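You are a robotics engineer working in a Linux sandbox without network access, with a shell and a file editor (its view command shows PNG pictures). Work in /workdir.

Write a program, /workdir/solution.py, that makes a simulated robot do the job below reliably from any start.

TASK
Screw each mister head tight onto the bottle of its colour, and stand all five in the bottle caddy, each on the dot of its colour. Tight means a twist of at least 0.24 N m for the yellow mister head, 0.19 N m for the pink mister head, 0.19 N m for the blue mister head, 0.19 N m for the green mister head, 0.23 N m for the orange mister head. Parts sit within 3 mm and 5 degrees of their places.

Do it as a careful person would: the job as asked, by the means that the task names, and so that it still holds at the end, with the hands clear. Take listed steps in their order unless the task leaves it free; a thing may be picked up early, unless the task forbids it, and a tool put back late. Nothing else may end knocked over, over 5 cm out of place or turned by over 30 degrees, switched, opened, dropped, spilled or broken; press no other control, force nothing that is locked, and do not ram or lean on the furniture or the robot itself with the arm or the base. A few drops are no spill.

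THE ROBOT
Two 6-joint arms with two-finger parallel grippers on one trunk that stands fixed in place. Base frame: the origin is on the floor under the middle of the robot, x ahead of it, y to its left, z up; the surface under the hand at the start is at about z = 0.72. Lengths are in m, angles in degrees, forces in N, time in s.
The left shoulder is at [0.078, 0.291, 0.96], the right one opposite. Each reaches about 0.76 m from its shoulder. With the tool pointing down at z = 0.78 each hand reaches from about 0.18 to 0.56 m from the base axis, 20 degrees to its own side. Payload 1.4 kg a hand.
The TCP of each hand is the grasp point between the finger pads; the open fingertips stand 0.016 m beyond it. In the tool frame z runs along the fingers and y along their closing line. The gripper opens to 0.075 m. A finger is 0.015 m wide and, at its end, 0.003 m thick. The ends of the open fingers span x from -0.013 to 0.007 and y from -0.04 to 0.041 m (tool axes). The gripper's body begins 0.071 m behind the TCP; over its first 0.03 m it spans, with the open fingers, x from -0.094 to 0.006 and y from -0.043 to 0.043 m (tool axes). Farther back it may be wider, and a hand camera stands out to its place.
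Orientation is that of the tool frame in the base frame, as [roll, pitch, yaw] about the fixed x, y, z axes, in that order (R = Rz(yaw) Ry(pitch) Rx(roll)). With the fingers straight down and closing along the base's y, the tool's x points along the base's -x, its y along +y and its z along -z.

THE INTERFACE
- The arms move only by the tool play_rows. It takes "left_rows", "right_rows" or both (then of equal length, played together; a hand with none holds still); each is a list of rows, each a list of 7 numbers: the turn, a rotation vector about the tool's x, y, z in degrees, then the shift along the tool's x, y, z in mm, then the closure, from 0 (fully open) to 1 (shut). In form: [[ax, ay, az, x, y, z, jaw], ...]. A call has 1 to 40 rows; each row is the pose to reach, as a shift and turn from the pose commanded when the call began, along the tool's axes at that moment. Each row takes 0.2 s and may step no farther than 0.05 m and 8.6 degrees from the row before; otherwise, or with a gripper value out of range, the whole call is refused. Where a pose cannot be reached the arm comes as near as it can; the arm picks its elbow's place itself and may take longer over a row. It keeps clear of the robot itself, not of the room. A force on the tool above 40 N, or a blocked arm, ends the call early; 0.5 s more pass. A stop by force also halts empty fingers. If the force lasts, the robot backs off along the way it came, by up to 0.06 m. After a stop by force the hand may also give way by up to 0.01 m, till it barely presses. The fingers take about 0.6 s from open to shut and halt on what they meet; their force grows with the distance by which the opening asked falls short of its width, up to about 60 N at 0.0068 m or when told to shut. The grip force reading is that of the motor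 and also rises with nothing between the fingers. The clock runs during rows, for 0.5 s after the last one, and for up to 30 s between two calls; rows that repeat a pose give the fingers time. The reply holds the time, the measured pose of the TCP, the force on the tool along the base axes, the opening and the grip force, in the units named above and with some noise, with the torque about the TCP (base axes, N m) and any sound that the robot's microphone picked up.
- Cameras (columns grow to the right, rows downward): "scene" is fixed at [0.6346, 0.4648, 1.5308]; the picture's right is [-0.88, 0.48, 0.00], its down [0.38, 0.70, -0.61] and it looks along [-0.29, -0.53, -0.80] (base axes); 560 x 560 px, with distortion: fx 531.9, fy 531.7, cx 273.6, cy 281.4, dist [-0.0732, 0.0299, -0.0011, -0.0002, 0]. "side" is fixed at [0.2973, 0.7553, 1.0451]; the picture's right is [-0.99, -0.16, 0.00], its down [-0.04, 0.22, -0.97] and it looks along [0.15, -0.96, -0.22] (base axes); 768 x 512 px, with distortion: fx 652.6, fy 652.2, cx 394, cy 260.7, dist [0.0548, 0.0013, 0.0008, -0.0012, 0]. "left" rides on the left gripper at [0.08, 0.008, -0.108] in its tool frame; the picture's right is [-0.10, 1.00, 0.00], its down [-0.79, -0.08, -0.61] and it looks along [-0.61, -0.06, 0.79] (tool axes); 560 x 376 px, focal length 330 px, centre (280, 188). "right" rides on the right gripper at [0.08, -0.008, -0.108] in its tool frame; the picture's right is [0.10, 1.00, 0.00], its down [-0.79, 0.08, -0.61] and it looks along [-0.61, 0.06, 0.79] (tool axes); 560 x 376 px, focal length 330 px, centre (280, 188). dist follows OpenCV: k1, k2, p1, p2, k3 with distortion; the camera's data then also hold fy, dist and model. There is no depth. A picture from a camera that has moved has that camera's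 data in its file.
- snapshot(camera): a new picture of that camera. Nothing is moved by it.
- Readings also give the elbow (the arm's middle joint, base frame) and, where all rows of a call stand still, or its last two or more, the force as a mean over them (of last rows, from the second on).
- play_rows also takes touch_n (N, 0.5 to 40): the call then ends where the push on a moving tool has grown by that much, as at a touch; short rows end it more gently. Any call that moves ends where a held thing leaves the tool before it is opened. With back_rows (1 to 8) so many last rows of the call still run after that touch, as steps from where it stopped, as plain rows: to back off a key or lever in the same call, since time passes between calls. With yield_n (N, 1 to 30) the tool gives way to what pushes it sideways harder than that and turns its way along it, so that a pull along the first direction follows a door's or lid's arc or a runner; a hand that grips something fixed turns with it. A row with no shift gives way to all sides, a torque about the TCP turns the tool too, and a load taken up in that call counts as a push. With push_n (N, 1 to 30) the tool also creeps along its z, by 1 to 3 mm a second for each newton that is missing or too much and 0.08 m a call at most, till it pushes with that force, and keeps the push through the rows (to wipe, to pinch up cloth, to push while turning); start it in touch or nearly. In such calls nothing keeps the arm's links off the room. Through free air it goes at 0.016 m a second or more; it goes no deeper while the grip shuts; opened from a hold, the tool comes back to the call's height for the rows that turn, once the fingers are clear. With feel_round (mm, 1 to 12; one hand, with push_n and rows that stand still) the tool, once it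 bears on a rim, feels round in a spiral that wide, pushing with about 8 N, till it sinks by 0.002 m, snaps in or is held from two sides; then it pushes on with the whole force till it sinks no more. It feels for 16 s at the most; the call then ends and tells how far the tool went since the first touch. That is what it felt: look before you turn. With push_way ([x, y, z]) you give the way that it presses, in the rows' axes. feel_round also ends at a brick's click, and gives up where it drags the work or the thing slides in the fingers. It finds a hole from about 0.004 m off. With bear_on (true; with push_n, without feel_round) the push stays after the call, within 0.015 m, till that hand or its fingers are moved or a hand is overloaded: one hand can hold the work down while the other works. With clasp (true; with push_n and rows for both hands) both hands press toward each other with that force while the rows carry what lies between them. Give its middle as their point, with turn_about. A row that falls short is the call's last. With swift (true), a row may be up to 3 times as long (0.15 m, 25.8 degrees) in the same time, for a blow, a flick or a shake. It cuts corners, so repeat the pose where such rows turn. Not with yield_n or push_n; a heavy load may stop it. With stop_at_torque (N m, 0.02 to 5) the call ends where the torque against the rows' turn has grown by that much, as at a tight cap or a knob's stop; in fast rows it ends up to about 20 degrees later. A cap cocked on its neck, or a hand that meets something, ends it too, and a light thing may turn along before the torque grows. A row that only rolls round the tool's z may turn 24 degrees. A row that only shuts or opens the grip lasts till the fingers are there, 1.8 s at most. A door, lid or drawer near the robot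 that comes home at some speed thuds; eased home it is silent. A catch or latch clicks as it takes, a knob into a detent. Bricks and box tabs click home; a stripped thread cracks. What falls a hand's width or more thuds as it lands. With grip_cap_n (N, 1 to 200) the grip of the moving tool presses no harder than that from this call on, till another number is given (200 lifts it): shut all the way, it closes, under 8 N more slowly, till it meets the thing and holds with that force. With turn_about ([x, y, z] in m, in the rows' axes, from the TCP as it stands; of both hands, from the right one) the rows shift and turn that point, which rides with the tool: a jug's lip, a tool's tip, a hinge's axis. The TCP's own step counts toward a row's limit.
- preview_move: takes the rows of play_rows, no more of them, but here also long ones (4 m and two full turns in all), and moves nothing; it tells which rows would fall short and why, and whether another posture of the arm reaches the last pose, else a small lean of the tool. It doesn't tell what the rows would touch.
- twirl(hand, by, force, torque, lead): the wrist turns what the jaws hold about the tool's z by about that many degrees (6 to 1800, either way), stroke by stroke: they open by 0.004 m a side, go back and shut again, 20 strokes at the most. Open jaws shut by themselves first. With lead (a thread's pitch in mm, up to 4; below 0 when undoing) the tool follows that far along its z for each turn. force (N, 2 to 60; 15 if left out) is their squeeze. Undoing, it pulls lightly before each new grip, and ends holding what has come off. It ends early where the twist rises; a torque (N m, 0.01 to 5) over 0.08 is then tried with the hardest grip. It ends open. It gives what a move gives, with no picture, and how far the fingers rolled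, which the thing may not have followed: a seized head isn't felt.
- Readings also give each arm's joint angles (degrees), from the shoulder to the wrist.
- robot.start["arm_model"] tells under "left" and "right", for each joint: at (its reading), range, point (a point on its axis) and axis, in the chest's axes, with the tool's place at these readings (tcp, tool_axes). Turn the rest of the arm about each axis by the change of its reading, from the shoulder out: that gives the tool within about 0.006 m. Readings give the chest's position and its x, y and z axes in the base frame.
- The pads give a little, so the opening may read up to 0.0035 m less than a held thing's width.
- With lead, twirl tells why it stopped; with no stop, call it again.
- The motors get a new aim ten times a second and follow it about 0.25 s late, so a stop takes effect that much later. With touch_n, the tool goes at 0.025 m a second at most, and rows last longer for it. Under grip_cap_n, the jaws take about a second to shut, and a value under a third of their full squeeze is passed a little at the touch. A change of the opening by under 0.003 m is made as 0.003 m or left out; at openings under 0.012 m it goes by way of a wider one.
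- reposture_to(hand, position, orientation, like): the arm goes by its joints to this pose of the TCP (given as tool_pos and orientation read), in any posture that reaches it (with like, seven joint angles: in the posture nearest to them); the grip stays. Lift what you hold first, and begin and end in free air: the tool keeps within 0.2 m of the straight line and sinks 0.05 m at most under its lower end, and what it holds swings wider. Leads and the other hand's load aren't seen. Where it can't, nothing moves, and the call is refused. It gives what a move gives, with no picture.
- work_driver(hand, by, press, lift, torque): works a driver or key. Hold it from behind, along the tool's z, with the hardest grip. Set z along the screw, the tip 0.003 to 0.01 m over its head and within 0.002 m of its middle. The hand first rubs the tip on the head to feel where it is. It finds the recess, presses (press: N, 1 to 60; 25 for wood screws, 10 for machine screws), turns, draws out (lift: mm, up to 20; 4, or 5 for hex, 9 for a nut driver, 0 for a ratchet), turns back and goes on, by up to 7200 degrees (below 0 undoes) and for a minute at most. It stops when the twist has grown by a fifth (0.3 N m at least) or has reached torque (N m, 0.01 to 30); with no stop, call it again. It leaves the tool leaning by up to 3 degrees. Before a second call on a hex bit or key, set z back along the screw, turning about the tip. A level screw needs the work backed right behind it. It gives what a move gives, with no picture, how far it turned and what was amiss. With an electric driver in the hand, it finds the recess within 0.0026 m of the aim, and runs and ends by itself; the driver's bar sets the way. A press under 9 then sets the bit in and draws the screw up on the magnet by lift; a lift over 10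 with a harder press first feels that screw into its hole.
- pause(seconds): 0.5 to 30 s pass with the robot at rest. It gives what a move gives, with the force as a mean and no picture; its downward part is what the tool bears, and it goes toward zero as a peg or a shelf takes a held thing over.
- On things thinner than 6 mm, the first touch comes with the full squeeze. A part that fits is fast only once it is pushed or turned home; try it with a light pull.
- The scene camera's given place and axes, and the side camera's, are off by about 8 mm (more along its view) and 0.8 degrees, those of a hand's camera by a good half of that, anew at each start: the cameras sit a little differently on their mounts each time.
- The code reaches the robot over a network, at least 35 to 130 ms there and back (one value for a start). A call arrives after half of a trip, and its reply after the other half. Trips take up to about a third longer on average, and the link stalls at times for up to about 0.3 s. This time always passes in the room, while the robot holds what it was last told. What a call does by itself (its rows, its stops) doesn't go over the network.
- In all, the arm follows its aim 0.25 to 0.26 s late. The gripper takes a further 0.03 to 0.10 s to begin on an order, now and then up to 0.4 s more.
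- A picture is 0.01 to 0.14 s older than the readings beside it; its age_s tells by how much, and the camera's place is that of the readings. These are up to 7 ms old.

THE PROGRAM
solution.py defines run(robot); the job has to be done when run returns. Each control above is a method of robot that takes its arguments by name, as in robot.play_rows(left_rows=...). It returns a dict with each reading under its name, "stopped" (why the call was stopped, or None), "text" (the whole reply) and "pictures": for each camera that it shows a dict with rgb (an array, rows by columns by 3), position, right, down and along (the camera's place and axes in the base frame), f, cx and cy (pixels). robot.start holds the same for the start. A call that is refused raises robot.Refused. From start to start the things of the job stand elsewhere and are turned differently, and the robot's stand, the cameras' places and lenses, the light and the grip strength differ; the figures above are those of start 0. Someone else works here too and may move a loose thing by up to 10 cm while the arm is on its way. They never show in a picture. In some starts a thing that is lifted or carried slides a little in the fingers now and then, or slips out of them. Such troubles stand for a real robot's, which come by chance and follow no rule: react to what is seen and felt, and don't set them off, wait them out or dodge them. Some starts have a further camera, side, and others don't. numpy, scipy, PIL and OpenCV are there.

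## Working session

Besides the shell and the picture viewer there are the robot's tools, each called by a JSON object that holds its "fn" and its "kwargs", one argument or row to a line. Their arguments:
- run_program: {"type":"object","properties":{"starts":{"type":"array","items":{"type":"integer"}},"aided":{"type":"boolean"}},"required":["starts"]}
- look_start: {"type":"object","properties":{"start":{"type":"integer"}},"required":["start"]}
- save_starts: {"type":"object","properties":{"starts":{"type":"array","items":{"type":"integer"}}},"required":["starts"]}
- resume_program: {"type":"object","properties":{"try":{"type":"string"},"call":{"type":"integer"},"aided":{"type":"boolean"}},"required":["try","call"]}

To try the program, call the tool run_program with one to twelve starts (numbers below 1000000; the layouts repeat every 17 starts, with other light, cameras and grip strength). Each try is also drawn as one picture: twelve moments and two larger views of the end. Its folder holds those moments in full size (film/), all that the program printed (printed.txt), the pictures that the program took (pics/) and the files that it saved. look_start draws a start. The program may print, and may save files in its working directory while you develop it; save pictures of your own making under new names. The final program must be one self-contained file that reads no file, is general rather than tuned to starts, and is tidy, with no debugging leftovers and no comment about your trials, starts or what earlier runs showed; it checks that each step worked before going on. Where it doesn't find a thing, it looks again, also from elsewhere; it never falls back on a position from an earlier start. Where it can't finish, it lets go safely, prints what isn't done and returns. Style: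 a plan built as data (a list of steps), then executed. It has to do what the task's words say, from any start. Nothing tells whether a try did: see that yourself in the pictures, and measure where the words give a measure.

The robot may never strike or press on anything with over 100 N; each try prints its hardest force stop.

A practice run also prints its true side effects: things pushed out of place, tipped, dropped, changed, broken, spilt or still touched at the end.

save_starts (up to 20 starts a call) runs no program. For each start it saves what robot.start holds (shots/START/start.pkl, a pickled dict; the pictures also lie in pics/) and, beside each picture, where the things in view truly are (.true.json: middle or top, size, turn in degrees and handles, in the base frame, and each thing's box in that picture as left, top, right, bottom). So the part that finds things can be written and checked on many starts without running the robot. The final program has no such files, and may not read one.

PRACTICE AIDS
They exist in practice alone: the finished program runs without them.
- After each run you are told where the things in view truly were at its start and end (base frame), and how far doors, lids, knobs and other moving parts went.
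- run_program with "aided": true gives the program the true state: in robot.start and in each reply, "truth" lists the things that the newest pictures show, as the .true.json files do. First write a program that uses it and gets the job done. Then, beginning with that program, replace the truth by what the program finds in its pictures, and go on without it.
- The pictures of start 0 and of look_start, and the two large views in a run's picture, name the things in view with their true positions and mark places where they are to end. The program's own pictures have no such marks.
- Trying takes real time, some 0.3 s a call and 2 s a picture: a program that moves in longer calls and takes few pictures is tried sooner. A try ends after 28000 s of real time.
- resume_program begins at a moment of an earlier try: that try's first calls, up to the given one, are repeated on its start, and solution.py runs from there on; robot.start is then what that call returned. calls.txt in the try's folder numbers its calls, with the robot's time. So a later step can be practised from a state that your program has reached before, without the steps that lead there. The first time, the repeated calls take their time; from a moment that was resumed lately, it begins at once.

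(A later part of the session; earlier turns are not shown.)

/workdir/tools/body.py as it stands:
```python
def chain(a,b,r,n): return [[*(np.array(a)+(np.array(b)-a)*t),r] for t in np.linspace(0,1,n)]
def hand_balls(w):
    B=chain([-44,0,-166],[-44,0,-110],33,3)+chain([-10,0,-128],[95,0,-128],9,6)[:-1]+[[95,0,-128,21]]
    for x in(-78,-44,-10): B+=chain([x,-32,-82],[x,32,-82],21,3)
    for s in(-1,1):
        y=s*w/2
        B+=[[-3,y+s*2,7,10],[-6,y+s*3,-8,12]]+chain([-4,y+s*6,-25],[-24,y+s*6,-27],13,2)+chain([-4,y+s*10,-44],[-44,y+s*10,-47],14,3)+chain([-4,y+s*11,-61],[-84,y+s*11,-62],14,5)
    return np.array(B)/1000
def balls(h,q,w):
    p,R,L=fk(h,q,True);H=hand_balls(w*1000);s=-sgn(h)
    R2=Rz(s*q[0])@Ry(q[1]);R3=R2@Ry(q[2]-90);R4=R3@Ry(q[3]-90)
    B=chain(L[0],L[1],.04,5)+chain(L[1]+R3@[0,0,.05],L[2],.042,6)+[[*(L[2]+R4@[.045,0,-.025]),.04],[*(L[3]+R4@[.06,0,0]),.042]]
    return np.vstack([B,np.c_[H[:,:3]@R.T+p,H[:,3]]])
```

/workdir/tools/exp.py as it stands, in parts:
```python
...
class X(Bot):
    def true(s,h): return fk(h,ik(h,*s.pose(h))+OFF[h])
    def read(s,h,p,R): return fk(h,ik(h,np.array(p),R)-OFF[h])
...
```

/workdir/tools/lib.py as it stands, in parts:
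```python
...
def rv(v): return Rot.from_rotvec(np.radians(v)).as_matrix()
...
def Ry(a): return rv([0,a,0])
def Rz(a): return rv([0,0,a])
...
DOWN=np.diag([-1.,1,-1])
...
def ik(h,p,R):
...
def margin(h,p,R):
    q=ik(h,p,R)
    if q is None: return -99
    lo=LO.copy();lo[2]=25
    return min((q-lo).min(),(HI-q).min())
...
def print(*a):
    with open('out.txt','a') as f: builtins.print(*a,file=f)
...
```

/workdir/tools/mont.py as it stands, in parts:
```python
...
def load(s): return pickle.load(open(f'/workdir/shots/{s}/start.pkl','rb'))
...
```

View /workdir/out/a.png

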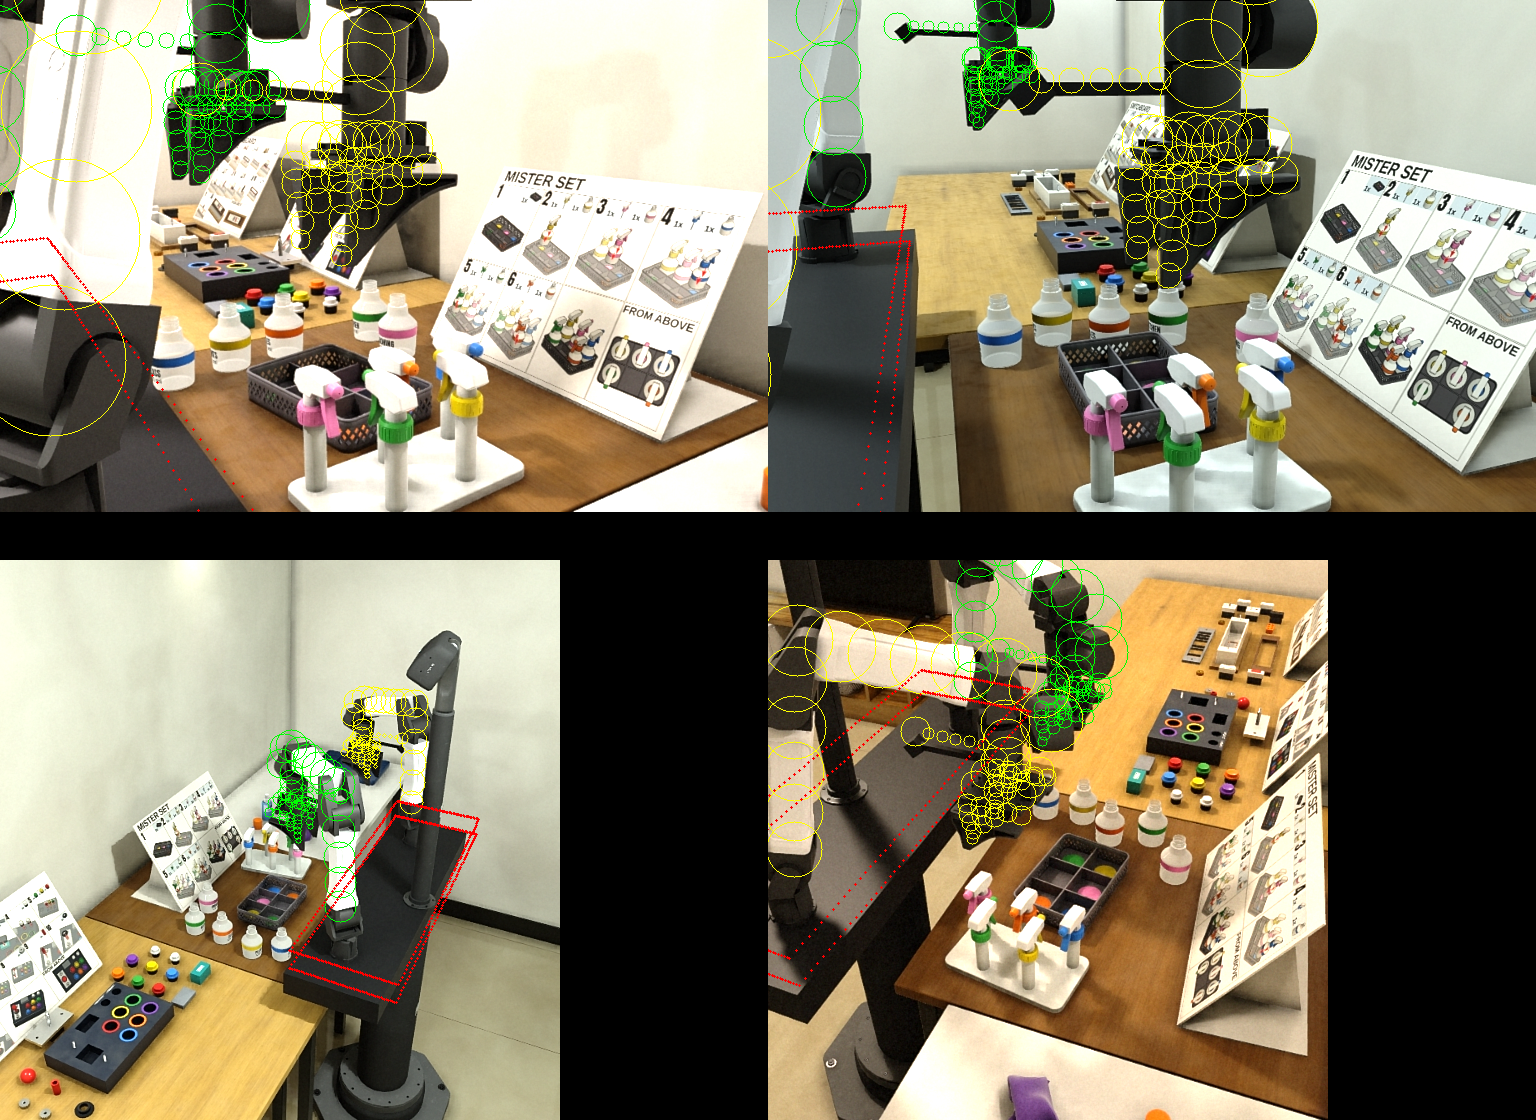

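```bash
cd /workdir; cat > tools/air.py <<'E'
import sys; sys.path.insert(0,'/workdir/tools')
from lib import *
from builtins import print
exec(open('/workdir/tools/body.py').read())
from scipy.optimize import minimize
def gap(A,B): return (np.linalg.norm(A[:,None,:3]-B[None,:,:3],axis=2)-A[:,None,3]-B[None,:,3]).min()
def conf(v,flip):
    c=v[:3]/1000;Rb=rv([v[3],v[4],0]);pr=c+Rb@[0,0,.084]
    RL=Rb@Rz(v[5])@Ry(-90)@DOWN@Rz(180*flip)
    return c,RL,pr,Rb
def score(v,flip,verbose=False):
    c,RL,pr,Rb=conf(v,flip)
    ms=[margin('left',c-RL[:,2]*d,RL) for d in(0,.07)]
    if min(ms)<-50: return -100
    BL=[balls('left',ik('left',c-RL[:,2]*d,RL),.075) for d in(0,.07)];g=[];low=[(B[:,2]-B[:,3])[5:].min()-.87 for B in BL];mr=[]
    for a in(-100,-50,0,50,100):
        R=Rb@Rz(v[6]+a)@DOWN;q=ik('right',pr,R)
        if q is None: return -100
        mr.append(min(margin('right',pr,R)*1 if abs(a)<90 else margin('right',pr,R)+12,50));B=balls('right',q,.02);g+=[gap(B,b) for b in BL];low.append((B[:,2]-B[:,3])[5:].min()-.87)
        low.append(.58-B[:,0].max())
    low.append(c[2]-.06-.87)
    if verbose: print(v.round(),'left',np.round(ms),'right',np.round(mr),'gap',round(min(g),3),'low',round(min(low),3),ik('left',c,RL).round(),ik('right',pr,Rb@Rz(v[6])@DOWN).round())
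    return min(min(ms),min(mr),min(g)*1200,min(low)*1500)
if __name__=='__main__':
  rng=np.random.default_rng(0)
  for flip in(0,1):
    cand=[]
    for i in range(2500):
        v=np.r_[rng.uniform([280,-80,930],[450,120,1050]),rng.uniform(-20,70),rng.uniform(-60,20),rng.uniform(-130,30),rng.uniform(20,70)]
        cand.append((score(v,flip),v))
    cand.sort(key=lambda x:-x[0])
    for s,v in cand[:3]:
        r=minimize(lambda v:-score(v,flip),v,method='Nelder-Mead',options=dict(maxfev=500,initial_simplex=v+np.vstack([np.zeros(7),np.diag([20,20,20,8,8,10,8])])))
        print(flip,round(score(r.x,flip,True),1))
E
OMP_NUM_THREADS=1 timeout 400 python3 tools/air.py; python3 - <<'E'
import json,glob
for s in range(17):
    T={}
    for f in glob.glob(f'/workdir/shots/{s}/pics/*.true.json'):
        for t in json.load(open(f))['things']: T[t['name']]=t
    print(s,[(n[:8],T[n]['centre'],T[n]['yaw']) for n in T if n in('battery pack','screen spray')],end=' ')
print(sorted(T))
E
```

```text
[ 381.   37. 1001.   33.  -27.  -84.   46.] left [48. 41.] right [36. 47. 45. 47. 36.] gap 0.03 low 0.071 [ 29.  -4. 123.  10.  50. -61.] [44.  2. 92. 43. 86.  0.]
0 35.5
[ 380.   31. 1031.   49.  -27.  -85.   45.] left [53. 40.] right [36. 50. 50. 50. 36.] gap 0.03 low 0.101 [ 36.  -1. 104.  35.  68. -63.] [ 34.  -8. 106.  29.  68.  -0.]
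0 35.5
[388. -54. 970.  31. -35. -94.  36.] left [52. 46.] right [38. 50. 50. 50. 37.] gap 0.03 low 0.04 [ 39.  12. 110.   8.  54. -64.] [ 33. -15. 117.  32.  83.  -0.]
0 35.5
[ 341.   -3.  955.   27.  -46. -109.   50.] left [37. 37.] right [37. 45. 49. 46. 38.] gap 0.032 low 0.025 [ 25.  18. 113.  25.  42.  81.] [ 61. -16. 126.  21. 114.   0.]
1 37.2
[ 293.   26. 1034.   28.  -57. -103.   59.] left [38. 37.] right [37. 45. 41. 37. 37.] gap 0.031 low 0.104 [ 25.  -7. 123.  26.  45.  80.] [ 82. -15. 116.  31. 137.  -0.]
1 37.2
[ 302.  -40.  968.   22.  -54. -118.   58.] left [40. 40.] right [40. 40. 43. 40. 40.] gap 0.033 low 0.038 [ 34.  17. 108.  30.  47.  78.] [ 76. -24. 132.  28. 133.  -0.]
1 39.7
0 [('battery ', [0.418, 0.407, 0.736], -90.0)] 1 [('battery ', [0.418, 0.407, 0.736], -90.0)] 2 [('battery ', [0.418, 0.407, 0.736], -90.0)] 3 [('battery ', [0.418, 0.407, 0.736], -90.0)] 4 [('battery ', [0.418, 0.407, 0.736], -90.0)] 5 [('battery ', [0.418, 0.407, 0.736], -90.0)] 6 [('battery ', [0.518, 0.407, 0.736], -90.0)] 7 [('battery ', [0.418, 0.407, 0.736], -90.0)] 8 [('battery ', [0.418, 0.407, 0.736], -90.0)] 9 [] 10 [('battery ', [0.418, 0.407, 0.736], -90.0), ('screen s', [0.653, -0.45, 0.771], -90.0)] 11 [('battery ', [0.418, 0.407, 0.736], -90.0)] 12 [('battery ', [0.418, 0.407, 0.736], -90.0)] 13 [('screen s', [0.653, -0.45, 0.771], -90.0)] 14 [('battery ', [0.418, 0.407, 0.736], -90.0)] 15 [('battery ', [0.418, 0.407, 0.736], -90.0)] 16 [('battery ', [0.418, 0.407, 0.736], -90.0)] ['battery cover', 'battery pack', 'blue arcade button', 'blue mister bottle', 'blue mister head', 'bottle caddy', 'drip stand', 'green mister bottle', 'green mister head', 'orange mister bottle', 'orange mister head', 'pink mister bottle', 'pink mister head', 'red arcade button', 'yellow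 mister bottle', 'yellow mister head']
```

```bash
cd /workdir; ls; ls runs; ls tools; cat tools/dog.py tools/mk.sh tools/lib.py tools/exp.py
```

```text
e1.py
e2.py
e3.py
e4.py
e5.py
out
pics
runs
shots
solution.py
start0
tools
002_start0
003_start0
004_start0
005_start0
006_start0
007_start0
008_start0
air.py
body.py
dog.py
exp.py
fake.py
fitmodel.py
kin0.py
lib.py
mk.sh
mont.py
ortho.py
pba.py
see.py
sfm.py
shapefit.py
sv.py
viz.py
zs.py
import threading as _th, os as _os
def watchdog(seconds):
    t=_th.Timer(seconds,lambda:_os._exit(3));t.daemon=True;t.start()
mk () 
{ 
    cat tools/dog.py tools/lib.py tools/exp.py $1 > solution.py;
    timeout 60 python3 tools/fake.py
}
import numpy as np, pickle, math
from scipy.spatial.transform import Rotation as Rot
np.set_printoptions(precision=4,suppress=True,linewidth=170)
def rv(v): return Rot.from_rotvec(np.radians(v)).as_matrix()
def Rx(a): return rv([a,0,0])
def Ry(a): return rv([0,a,0])
def Rz(a): return rv([0,0,a])
def logR(R): return np.degrees(Rot.from_matrix(R).as_rotvec())
DOWN=np.diag([-1.,1,-1])
LO=np.array([-148,-88,2,-88,2,-118.]);HI=np.array([173,118,175,88,178,118.])
def sgn(h): return 1 if h=='left' else -1
def fk(h,q,links=False):
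    s=-sgn(h)
    R=Rz(s*q[0]);p=np.array([.06,-s*.3,.96])+R@[.02,0,0];L=[p]
    R=R@Ry(q[1]);p=p+R@[0,0,.264];L.append(p)
    R=R@Ry(q[2]-90);p=p+R@[.245,0,.06];L.append(p)
    R=R@Ry(q[3]-90);p=p+R@[0,0,-.074];L.append(p)
    R=R@Rx(-s*(q[4]-90))@Rz(-s*q[5])@DOWN;p=p+R@[.044,0,.1663]
    return (p,R,L) if links else (p,R)
def ik(h,p,R):
    s=-sgn(h)
    W=p-R@[.044,0,.1663]-[.06,-s*.3,.96]
    a=math.degrees(math.atan2(W[1],W[0]));M=Rz(-a)@R@DOWN
    ph,b,c=Rot.from_matrix(M).as_euler('YXZ',degrees=True)
    r=math.hypot(W[0],W[1])-.02+.074*math.sin(math.radians(ph));z=W[2]+.074*math.cos(math.radians(ph))
    d=math.hypot(r,z);l1=.264;l2=math.hypot(.245,.06)
    if d>l1+l2-1e-4 or d<.05: return None
    e=math.degrees(math.acos((d*d-l1*l1-l2*l2)/(2*l1*l2)))
    q2=math.degrees(math.atan2(r,z)-math.acos((d*d+l1*l1-l2*l2)/(2*l1*d)))
    q3=e+math.degrees(math.atan2(.06,.245))
    return np.array([s*a,q2,q3,ph-q2-q3+180,90-s*b,-s*c])
def margin(h,p,R):
    q=ik(h,p,R)
    if q is None: return -99
    lo=LO.copy();lo[2]=25
    return min((q-lo).min(),(HI-q).min())
def look(yaw=0,pitch=0,roll=0):
    return Rz(yaw)@Ry(-pitch)@Rx(roll)@DOWN
class Bot:
    def __init__(s,robot):
        s.robot=robot;s.r=robot.start;s.log=[];s.n=0;s.truth=robot.start.get('truth');s.jaw={h:1-s.r[h+'_gripper_width']/.075 for h in('left','right')}
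        s.jaw={h:(0 if v<.02 else v) for h,v in s.jaw.items()}
    def call(s,name,**k):
        r=getattr(s.robot,name)(**k);s.n+=1
        if 't' in r: s.r=r
        s.truth=r.get('truth')
        s.log.append(dict(n=s.n,name=name,args=k,reply=r,last=s.r if name=='snapshot' else None))
        return r
    def save(s):
        pickle.dump(s.log,open('log.pkl','wb'))
    def pose(s,h): return np.array(s.r[h+'_tool_pos']),Rot.from_euler('xyz',s.r[h+'_orientation'],degrees=True).as_matrix()
    def q(s,h): return np.array(s.r[h+'_joint angles'])[[0,1,3,4,5,6]]
    def rows(s,h,p,R,jaw=None,step=.03,turn=7,hold=0,n=None):
        p0,R0=s.pose(h);d=R0.T@(np.array(p)-p0)*1000;w=logR(R0.T@R)
        n=n or max(1,math.ceil(np.linalg.norm(d)/1000/step),math.ceil(np.linalg.norm(w)/turn))
        if jaw is not None: s.jaw[h]=jaw
        rows=[[*map(float,w*i/n),*map(float,d*i/n),float(s.jaw[h])] for i in range(1,n+1)]
        return rows+[rows[-1]]*hold
    def go(s,h,p,R=None,jaw=None,step=.03,turn=7,hold=0,n=None,**k):
        if R is None: R=s.pose(h)[1]
        r=s.call('play_rows',**{h+'_rows':s.rows(h,p,R,jaw,step,turn,hold,n)},**k)
        if r['stopped']: print('  stopped:',r['stopped'])
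        return r
    def grip(s,h,jaw,**k):
        s.jaw[h]=jaw
        return s.call('play_rows',**{h+'_rows':[[0,0,0,0,0,0,float(jaw)]]},**k)
    def snap(s,c): return s.call('snapshot',camera=c)['pictures'][c]
    def thing(s,name):
        for t in s.truth:
            if t['name']==name: return t
    def st(s,h,tag=''):
        r=s.r
        print(s.n,tag,h[0],'t',r['t'],r[h+'_tool_pos'],r[h+'_orientation'],'F',r.get(h+'_mean force',r[h+'_contact_force']),'M',r[h+'_moment'],'w',r[h+'_gripper_width'],r[h+'_grip_force'])
    def extra(s):
        return [l for l in s.r['text'].split('\n') if not l.startswith(('left_','right_','chest','t:'))]
import builtins
_LOG=[]
def print(*a):
    with open('out.txt','a') as f: builtins.print(*a,file=f)
if __name__!='solution' and 'tools' in globals().get('__file__',''): print=builtins.print
HANDPTS=np.array([[x,y,.016] for x in(-.013,.007) for y in(-.041,.041)]+[[x,y,z] for x in(-.094,.01) for y in(-.07,.07) for z in(-.05,-.1)]+[[.08+a,0,-.108+c] for a in(-.02,.02) for c in(-.02,.02)])
OFF={'left':np.array([.51,1.19,-1.83,1.96,1.89,-3.04]),'right':np.array([.31,-1.28,2.69,-2.94,-.15,.43])}
class X(Bot):
    def true(s,h): return fk(h,ik(h,*s.pose(h))+OFF[h])
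    def read(s,h,p,R): return fk(h,ik(h,np.array(p),R)-OFF[h])
    def to(s,h,p,R=None,fix=0,**k):
        if R is None: R=s.true(h)[1]
        r=s.go(h,*s.read(h,p,R),**k)
        for i in range(fix):
            e=s.true(h)[0]-p
            if np.linalg.norm(e)<.0007: break
            r=s.go(h,*s.read(h,p,R))
        return r
    def rel(s,h,d=(0,0,0),w=(0,0,0),n=1,hold=0,**k):
        R=s.true(h)[1];d=R.T@np.array(d)*1000;w=R.T@np.array(w)
        rows=[[*map(float,w*i/n),*map(float,d*i/n),float(s.jaw[h])] for i in range(1,n+1)]
        r=s.call('play_rows',**{h+'_rows':rows+[rows[-1]]*hold},**k)
        if r['stopped']: print('  stopped:',r['stopped'])
        return r
    def tt(s,h,tag='',names=()):
        p,R=s.true(h);r=s.r
        print(s.n,tag,h[0],r['t'],(p*1000).round(1),Rot.from_matrix(R@DOWN).as_euler('ZYX',degrees=True).round(1),'F',r.get(h+'_mean force',r[h+'_contact_force']),'M',r[h+'_moment'],'w',r[h+'_gripper_width'],r[h+'_grip_force'],*[e for e in s.extra() if 'joints allow' not in e])
        for n in names:
            t=s.thing(n)
            if t: print('      ',n,t['centre'],t['yaw'],t['tilt'],t['foot_top_z'],{k:v for k,v in t.items() if k not in('name','centre','yaw','tilt','foot_top_z','size')} or '')
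YB,YH='yellow mister bottle','yellow mister head'
def axis_of(t):
    return np.array(t['centre'])+Rz(t['yaw'])[:,0]*.0125
def hb(b,tag,h='right'):
    H,B=b.thing(YH),b.thing(YB);p,R=b.true(h);r=b.r
    print(b.n,tag,(p*1000).round(1),Rot.from_matrix(R@DOWN).as_euler('ZYX',degrees=True).round(1),'F',r[h+'_contact_force'],'Mz',r[h+'_moment'][2],'| H',(axis_of(H)[:2]*1000).round(),H['foot_top_z'][1],H['tilt'],'B',B['centre'],B['tilt'],'yaw',H['yaw'],B['yaw'],'rel',(B['yaw']-H['yaw'])%360,r['stopped'] or '')
```

```bash
cd /workdir; cat tools/see.py; cat tools/body.py; cat tools/air.py
```

```text
import os
os.environ['OMP_NUM_THREADS']=os.environ['OPENBLAS_NUM_THREADS']='1'
from viz import *
from builtins import print
from scipy.spatial import ConvexHull
from scipy.ndimage import map_coordinates
HUES={'yellow':(54,12,.5),'pink':(326,22,.22),'blue':(212,22,.45),'green':(125,35,.4),'orange':(22,7,.72)}
def ramp(x,a,b): return np.clip((x-a)/(b-a),0,1)
def white_point(rgbs):
    px=np.concatenate([r[::3,::3].reshape(-1,3) for r in rgbs]).astype(float)
    px=px[px.max(1)<250];lo=px.min(1)
    return np.median(px[lo>np.percentile(lo,93)],0)
def colour_maps(rgb,white):
    im=cv2.GaussianBlur(rgb.astype(np.float32),(0,0),.7)/np.float32(white)
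    h,s,v=cv2.split(cv2.cvtColor(im,cv2.COLOR_RGB2HSV))
    M={c:ramp(abs((h-h0+180)%360-180),dh*1.4,dh*.6)*ramp(s,s0-.12,s0+.12)*ramp(v,.12,.25) for c,(h0,dh,s0) in HUES.items()}
    M['white']=ramp(s,.4,.15)*ramp(v,.3,.5);M['grey']=ramp(s,.5,.25)*ramp(v,.7,.55);M['dark']=ramp(v,.45,.3)*ramp(s,.55,.35)
    return im,M
class Piece:
    def __init__(s,pts,colour,solid=True):
        s.pts=np.array(pts,float)/1000;s.colour=colour;s.solid=solid
        s.planes=np.unique(ConvexHull(s.pts).equations.round(6),axis=0);s.c=s.pts.mean(0);s.r=np.linalg.norm(s.pts-s.c,axis=1).max()
def lathe(prof,n=32):
    a=np.arange(n)*2*np.pi/n
    return np.vstack([np.c_[r*np.cos(a),r*np.sin(a),z+0*a] for r,z in prof])
def box(x,y,z): return np.array([[a,b,c] for a in x for b in y for c in z],float)
def rounded(a,b,r,z):
    t=np.radians(np.r_[0:91:15]);q=np.c_[a-r+r*np.cos(t),b-r+r*np.sin(t),z+0*t]
    return np.vstack([q*[i,j,1] for i in(1,-1) for j in(1,-1)])
def hit(piece,o,D):
    out=np.full(len(D),np.inf);v=piece.c-o;b=D@v
    near=np.nonzero((v@v-b*b<piece.r**2)&(b>0))[0]
    if len(near):
        den=D[near]@piece.planes[:,:3].T;den[abs(den)<1e-9]=1e-9;t=-(piece.planes[:,:3]@o+piece.planes[:,3])/den
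        a=np.where(den<0,t,-np.inf).max(1);out[near]=np.where(a<np.where(den>0,t,np.inf).min(1),a,np.inf)
    return out
def outline(cam,bodies,step=4):
    """bodies: list of (pieces,p,R) -> list of samples"""
    P,R,f,c,shape=cam
    rec=[]
    flat=[(b,k,pc,p,Rb) for b,(pcs,p,Rb) in enumerate(bodies) for k,pc in enumerate(pcs)]
    for j,(b,k,pc,p,Rb) in enumerate(flat):
        if pc.colour is None: continue
        Y=(pc.pts@Rb.T+p-P)@R
        if Y[:,2].min()<.02: continue
        uv=Y[:,:2]/Y[:,2:]*f+c
        h=cv2.convexHull(uv.astype(np.float32),returnPoints=False).ravel();h2=np.roll(h,-1)
        e=uv[h2]-uv[h];L=np.linalg.norm(e,axis=1);cs=np.r_[0,np.cumsum(L)];s=np.arange(step/2,cs[-1],step)
        i=np.searchsorted(cs,s)-1;t=(s-cs[i])/L[i];a,bb=h[i],h2[i]
        t=t*Y[a,2]/(t*Y[a,2]+(1-t)*Y[bb,2]);Z=Y[a]*(1-t[:,None])+Y[bb]*t[:,None];u=Z[:,:2]/Z[:,2:]*f+c
        n=np.c_[e[i,1],-e[i,0]]/L[i,None];n*=np.sign(((u-uv.mean(0))*n).sum(1))[:,None]
        ok=((u>4)&(u<np.array(shape[1::-1])-5)).all(1)
        rec.append(np.c_[np.full(len(s),j),np.full(len(s),b),np.full(len(s),k),a,bb,t,u,n,np.linalg.norm(Z,axis=1),pc.pts[a]*(1-t[:,None])+pc.pts[bb]*t[:,None]][ok])
    if not rec: return np.zeros((0,14)),[],[]
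    S=np.vstack(rec);N=len(S);u=S[:,6:8];n=S[:,8:10]
    px=np.vstack([u-1.5*n,u+1.0*n,u+3*n]);D=np.c_[(px-c)/f,np.ones(3*N)]@R.T;D/=np.linalg.norm(D,axis=1)[:,None]
    T=np.array([hit(pc,Rb.T@(P-p),D@Rb) if pc.solid else np.full(3*N,np.inf) for b,k,pc,p,Rb in flat]+[np.full(3*N,9.)])
    first=T.argmin(0).reshape(3,N);depth=T.min(0).reshape(3,N);own=S[:,0].astype(int)
    col=np.array([pc.colour or 'hidden' for _,_,pc,_,_ in flat]+['open']);solid=np.array([pc.solid for _,_,pc,_,_ in flat]);body=np.array([x[0] for x in flat]+[-1])
    ok=np.where(solid[own],first[0]==own,(body[first[0]]==body[own])|(depth[0]>S[:,10]))
    for k in(1,2): ok&=(col[first[k]]!=col[own])&(depth[k]>S[:,10]-.004)
    return S[ok],col[own][ok],col[first[1]][ok]
def find_edges(im,M,S,cin,cout,reach):
    off=np.arange(-reach-4,reach+4.01,.5);px=(S[:,None,6:8]+S[:,None,8:10]*off[:,None]).astype(np.float32)
    get=lambda a,m:cv2.remap(a,px[m,:,0],px[m,:,1],cv2.INTER_LINEAR,borderMode=cv2.BORDER_REPLICATE)
    prof=np.zeros(px.shape[:2],np.float32)
    for c in np.unique(cin): prof[cin==c]=get(M[c],cin==c)
    ker=np.r_[np.ones(5),0,0,0,-np.ones(5)].astype(np.float32)/5
    step=cv2.filter2D(prof,-1,ker[None],borderType=cv2.BORDER_REPLICATE)
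    rgb=get(im,np.ones(len(S),bool));g=np.linalg.norm(np.roll(rgb,-2,1)-np.roll(rgb,2,1),axis=2)
    sc=step*(1-.25*abs(off)/reach)*(abs(off)<=reach);k=sc.argmax(1);r=np.arange(len(S));good=step[r,k]>.45
    w=np.clip(k[:,None]+np.arange(-3,4),3,len(off)-4);k=w[r,g[r[:,None],w].argmax(1)]
    a,b,c=g[r,k-1],g[r,k],g[r,k+1];good&=(b>=a)&(b>=c)
    return off[k]+.25*(a-c)/np.minimum(a-2*b+c,-1e-6),good
def bottle(c,b):
    return [Piece(lathe([(b[0],0),(b[14],2),(b[15],6),(b[2],20),(b[1],b[3])]),'white'),Piece(lathe([(b[1],b[3]),(b[1],b[4])]),c),
            Piece(lathe([(b[1],b[4]),(b[16],b[5]),(b[6],b[7]),(b[17],57),(b[8],b[9])]),'white'),Piece(lathe([(b[18],b[9]),(b[10],b[11])]),'white'),Piece(lathe([(b[12],b[11]),(b[12],b[13])]),'white')]
B0=np.array([25.5,29,28.5,34,45,48,27.4,51,16,63.3,14.6,76.7,11.7,91.5,27,28,28.8,22,15.5])
def head(c,h):
    prof=np.array(h[4:20]).reshape(8,2)
    shroud=np.vstack([np.c_[prof[:,0]+dx*np.sign(prof[:,0]-5),prof[:,0]*0+y,prof[:,1]+dx*np.sign(prof[:,1]-40)] for y,dx in((-h[3],-h[33]),(h[3],-h[33]),(1.5-h[3],0),(h[3]-1.5,0))])
    t=h[24:]
    return [Piece(lathe([(h[32],0),(h[0],2),(h[0],h[1]),(h[30],h[31])]),c),Piece(lathe([(h[2],h[31]),(h[2],32)],16),'white'),Piece(shroud,'white'),
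      Piece(lathe([(h[20],h[21]),(h[20],h[22]-1.5),(h[20]-1.5,h[22])],16)[:,::-1]+[0,0,h[23]],c),
      Piece(np.vstack([box((t[0],t[1]),(-t[5],t[5]),(32,)),box((t[2],t[3]),(-t[5],t[5]),(t[4],)),box((h[34],),(-t[5],t[5]),(15,))]),c),Piece(lathe([(h[35],-72),(h[35],0)],16),None)]
H0=np.array([15,14,9,9.5, -21.5,34, -18,44, -14,47, 0,50, 12,51, 35,48, 35,36, -8,26, 6.1,35,45.2,41.7, 19,27,33,38,-2,5., 12,17,14.5,1,32,9.5])
def caddy(cells,k):
    out=[Piece(lathe([(k[2],k[3]-.1),(k[2],k[3])])+[i*k[0],j*k[1]/2,0],c) for c,(i,j) in cells.items()]
    out+=[Piece(box((x-1.2,x+1.2),(-67,67),(0,H)),None) for x,H in((-101,40),(-k[0]/2,36),(k[0]/2,36),(101,40))]
    out+=[Piece(box((-101,101),(y-1.2,y+1.2),(0,H)),None) for y,H in((-67,40),(0,36),(67,40))]
    out+=[Piece(np.vstack([rounded(k[4],k[5],k[6],k[7]),rounded(k[4],k[5],k[6],k[7]-2.5),rounded(k[8],k[9],k[10],1)]),'grey',False)]
    return out
K0=np.array([68,68,22,3,104,70,14,40,103,69,14.])
CELLS={'green':(-1,-1),'orange':(1,-1),'yellow':(-1,1),'pink':(0,1),'blue':(1,1)}
def draw(c,S,d=None,good=None,k=2):
    im=cv2.resize(np.clip(bgr(c)*1.2,0,255).astype(np.uint8),None,fx=k,fy=k,interpolation=cv2.INTER_CUBIC)
    for i,s in enumerate(S):
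        u=(s[6:8]+.5)*k-.5;cv2.circle(im,tuple((u*16).astype(int)),16,(0,255,0) if good is None or good[i] else (0,0,255),-1,cv2.LINE_AA,4)
        if good is not None and good[i]: cv2.line(im,tuple((u*16).astype(int)),tuple(((u+s[8:10]*d[i]*k)*16).astype(int)),(255,255,0),1,cv2.LINE_AA,4)
    return im
def chain(a,b,r,n): return [[*(np.array(a)+(np.array(b)-a)*t),r] for t in np.linspace(0,1,n)]
def hand_balls(w):
    B=chain([-44,0,-166],[-44,0,-110],33,3)+chain([-10,0,-128],[95,0,-128],9,6)[:-1]+[[95,0,-128,21]]
    for x in(-78,-44,-10): B+=chain([x,-32,-82],[x,32,-82],21,3)
    for s in(-1,1):
        y=s*w/2
        B+=[[-3,y+s*2,7,10],[-6,y+s*3,-8,12]]+chain([-4,y+s*6,-25],[-24,y+s*6,-27],13,2)+chain([-4,y+s*10,-44],[-44,y+s*10,-47],14,3)+chain([-4,y+s*11,-61],[-84,y+s*11,-62],14,5)
    return np.array(B)/1000
def balls(h,q,w):
    p,R,L=fk(h,q,True);H=hand_balls(w*1000);s=-sgn(h)
    R2=Rz(s*q[0])@Ry(q[1]);R3=R2@Ry(q[2]-90);R4=R3@Ry(q[3]-90)
    B=chain(L[0],L[1],.04,5)+chain(L[1]+R3@[0,0,.05],L[2],.042,6)+[[*(L[2]+R4@[.045,0,-.025]),.04],[*(L[3]+R4@[.06,0,0]),.042]]
    return np.vstack([B,np.c_[H[:,:3]@R.T+p,H[:,3]]])
import sys; sys.path.insert(0,'/workdir/tools')
from lib import *
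from builtins import print
exec(open('/workdir/tools/body.py').read())
from scipy.optimize import minimize
def gap(A,B): return (np.linalg.norm(A[:,None,:3]-B[None,:,:3],axis=2)-A[:,None,3]-B[None,:,3]).min()
def conf(v,flip):
    c=v[:3]/1000;Rb=rv([v[3],v[4],0]);pr=c+Rb@[0,0,.084]
    RL=Rb@Rz(v[5])@Ry(-90)@DOWN@Rz(180*flip)
    return c,RL,pr,Rb
def score(v,flip,verbose=False):
    c,RL,pr,Rb=conf(v,flip)
    ms=[margin('left',c-RL[:,2]*d,RL) for d in(0,.07)]
    if min(ms)<-50: return -100
    BL=[balls('left',ik('left',c-RL[:,2]*d,RL),.075) for d in(0,.07)];g=[];low=[(B[:,2]-B[:,3])[5:].min()-.87 for B in BL];mr=[]
    for a in(-100,-50,0,50,100):
        R=Rb@Rz(v[6]+a)@DOWN;q=ik('right',pr,R)
        if q is None: return -100
        mr.append(min(margin('right',pr,R)*1 if abs(a)<90 else margin('right',pr,R)+12,50));B=balls('right',q,.02);g+=[gap(B,b) for b in BL];low.append((B[:,2]-B[:,3])[5:].min()-.87)
        low.append(.58-B[:,0].max())
    low.append(c[2]-.06-.87)
    if verbose: print(v.round(),'left',np.round(ms),'right',np.round(mr),'gap',round(min(g),3),'low',round(min(low),3),ik('left',c,RL).round(),ik('right',pr,Rb@Rz(v[6])@DOWN).round())
    return min(min(ms),min(mr),min(g)*1200,min(low)*1500)
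if __name__=='__main__':
  rng=np.random.default_rng(0)
  for flip in(0,1):
    cand=[]
    for i in range(2500):
        v=np.r_[rng.uniform([280,-80,930],[450,120,1050]),rng.uniform(-20,70),rng.uniform(-60,20),rng.uniform(-130,30),rng.uniform(20,70)]
        cand.append((score(v,flip),v))
    cand.sort(key=lambda x:-x[0])
    for s,v in cand[:3]:
        r=minimize(lambda v:-score(v,flip),v,method='Nelder-Mead',options=dict(maxfev=500,initial_simplex=v+np.vstack([np.zeros(7),np.diag([20,20,20,8,8,10,8])])))
        print(flip,round(score(r.x,flip,True),1))
```

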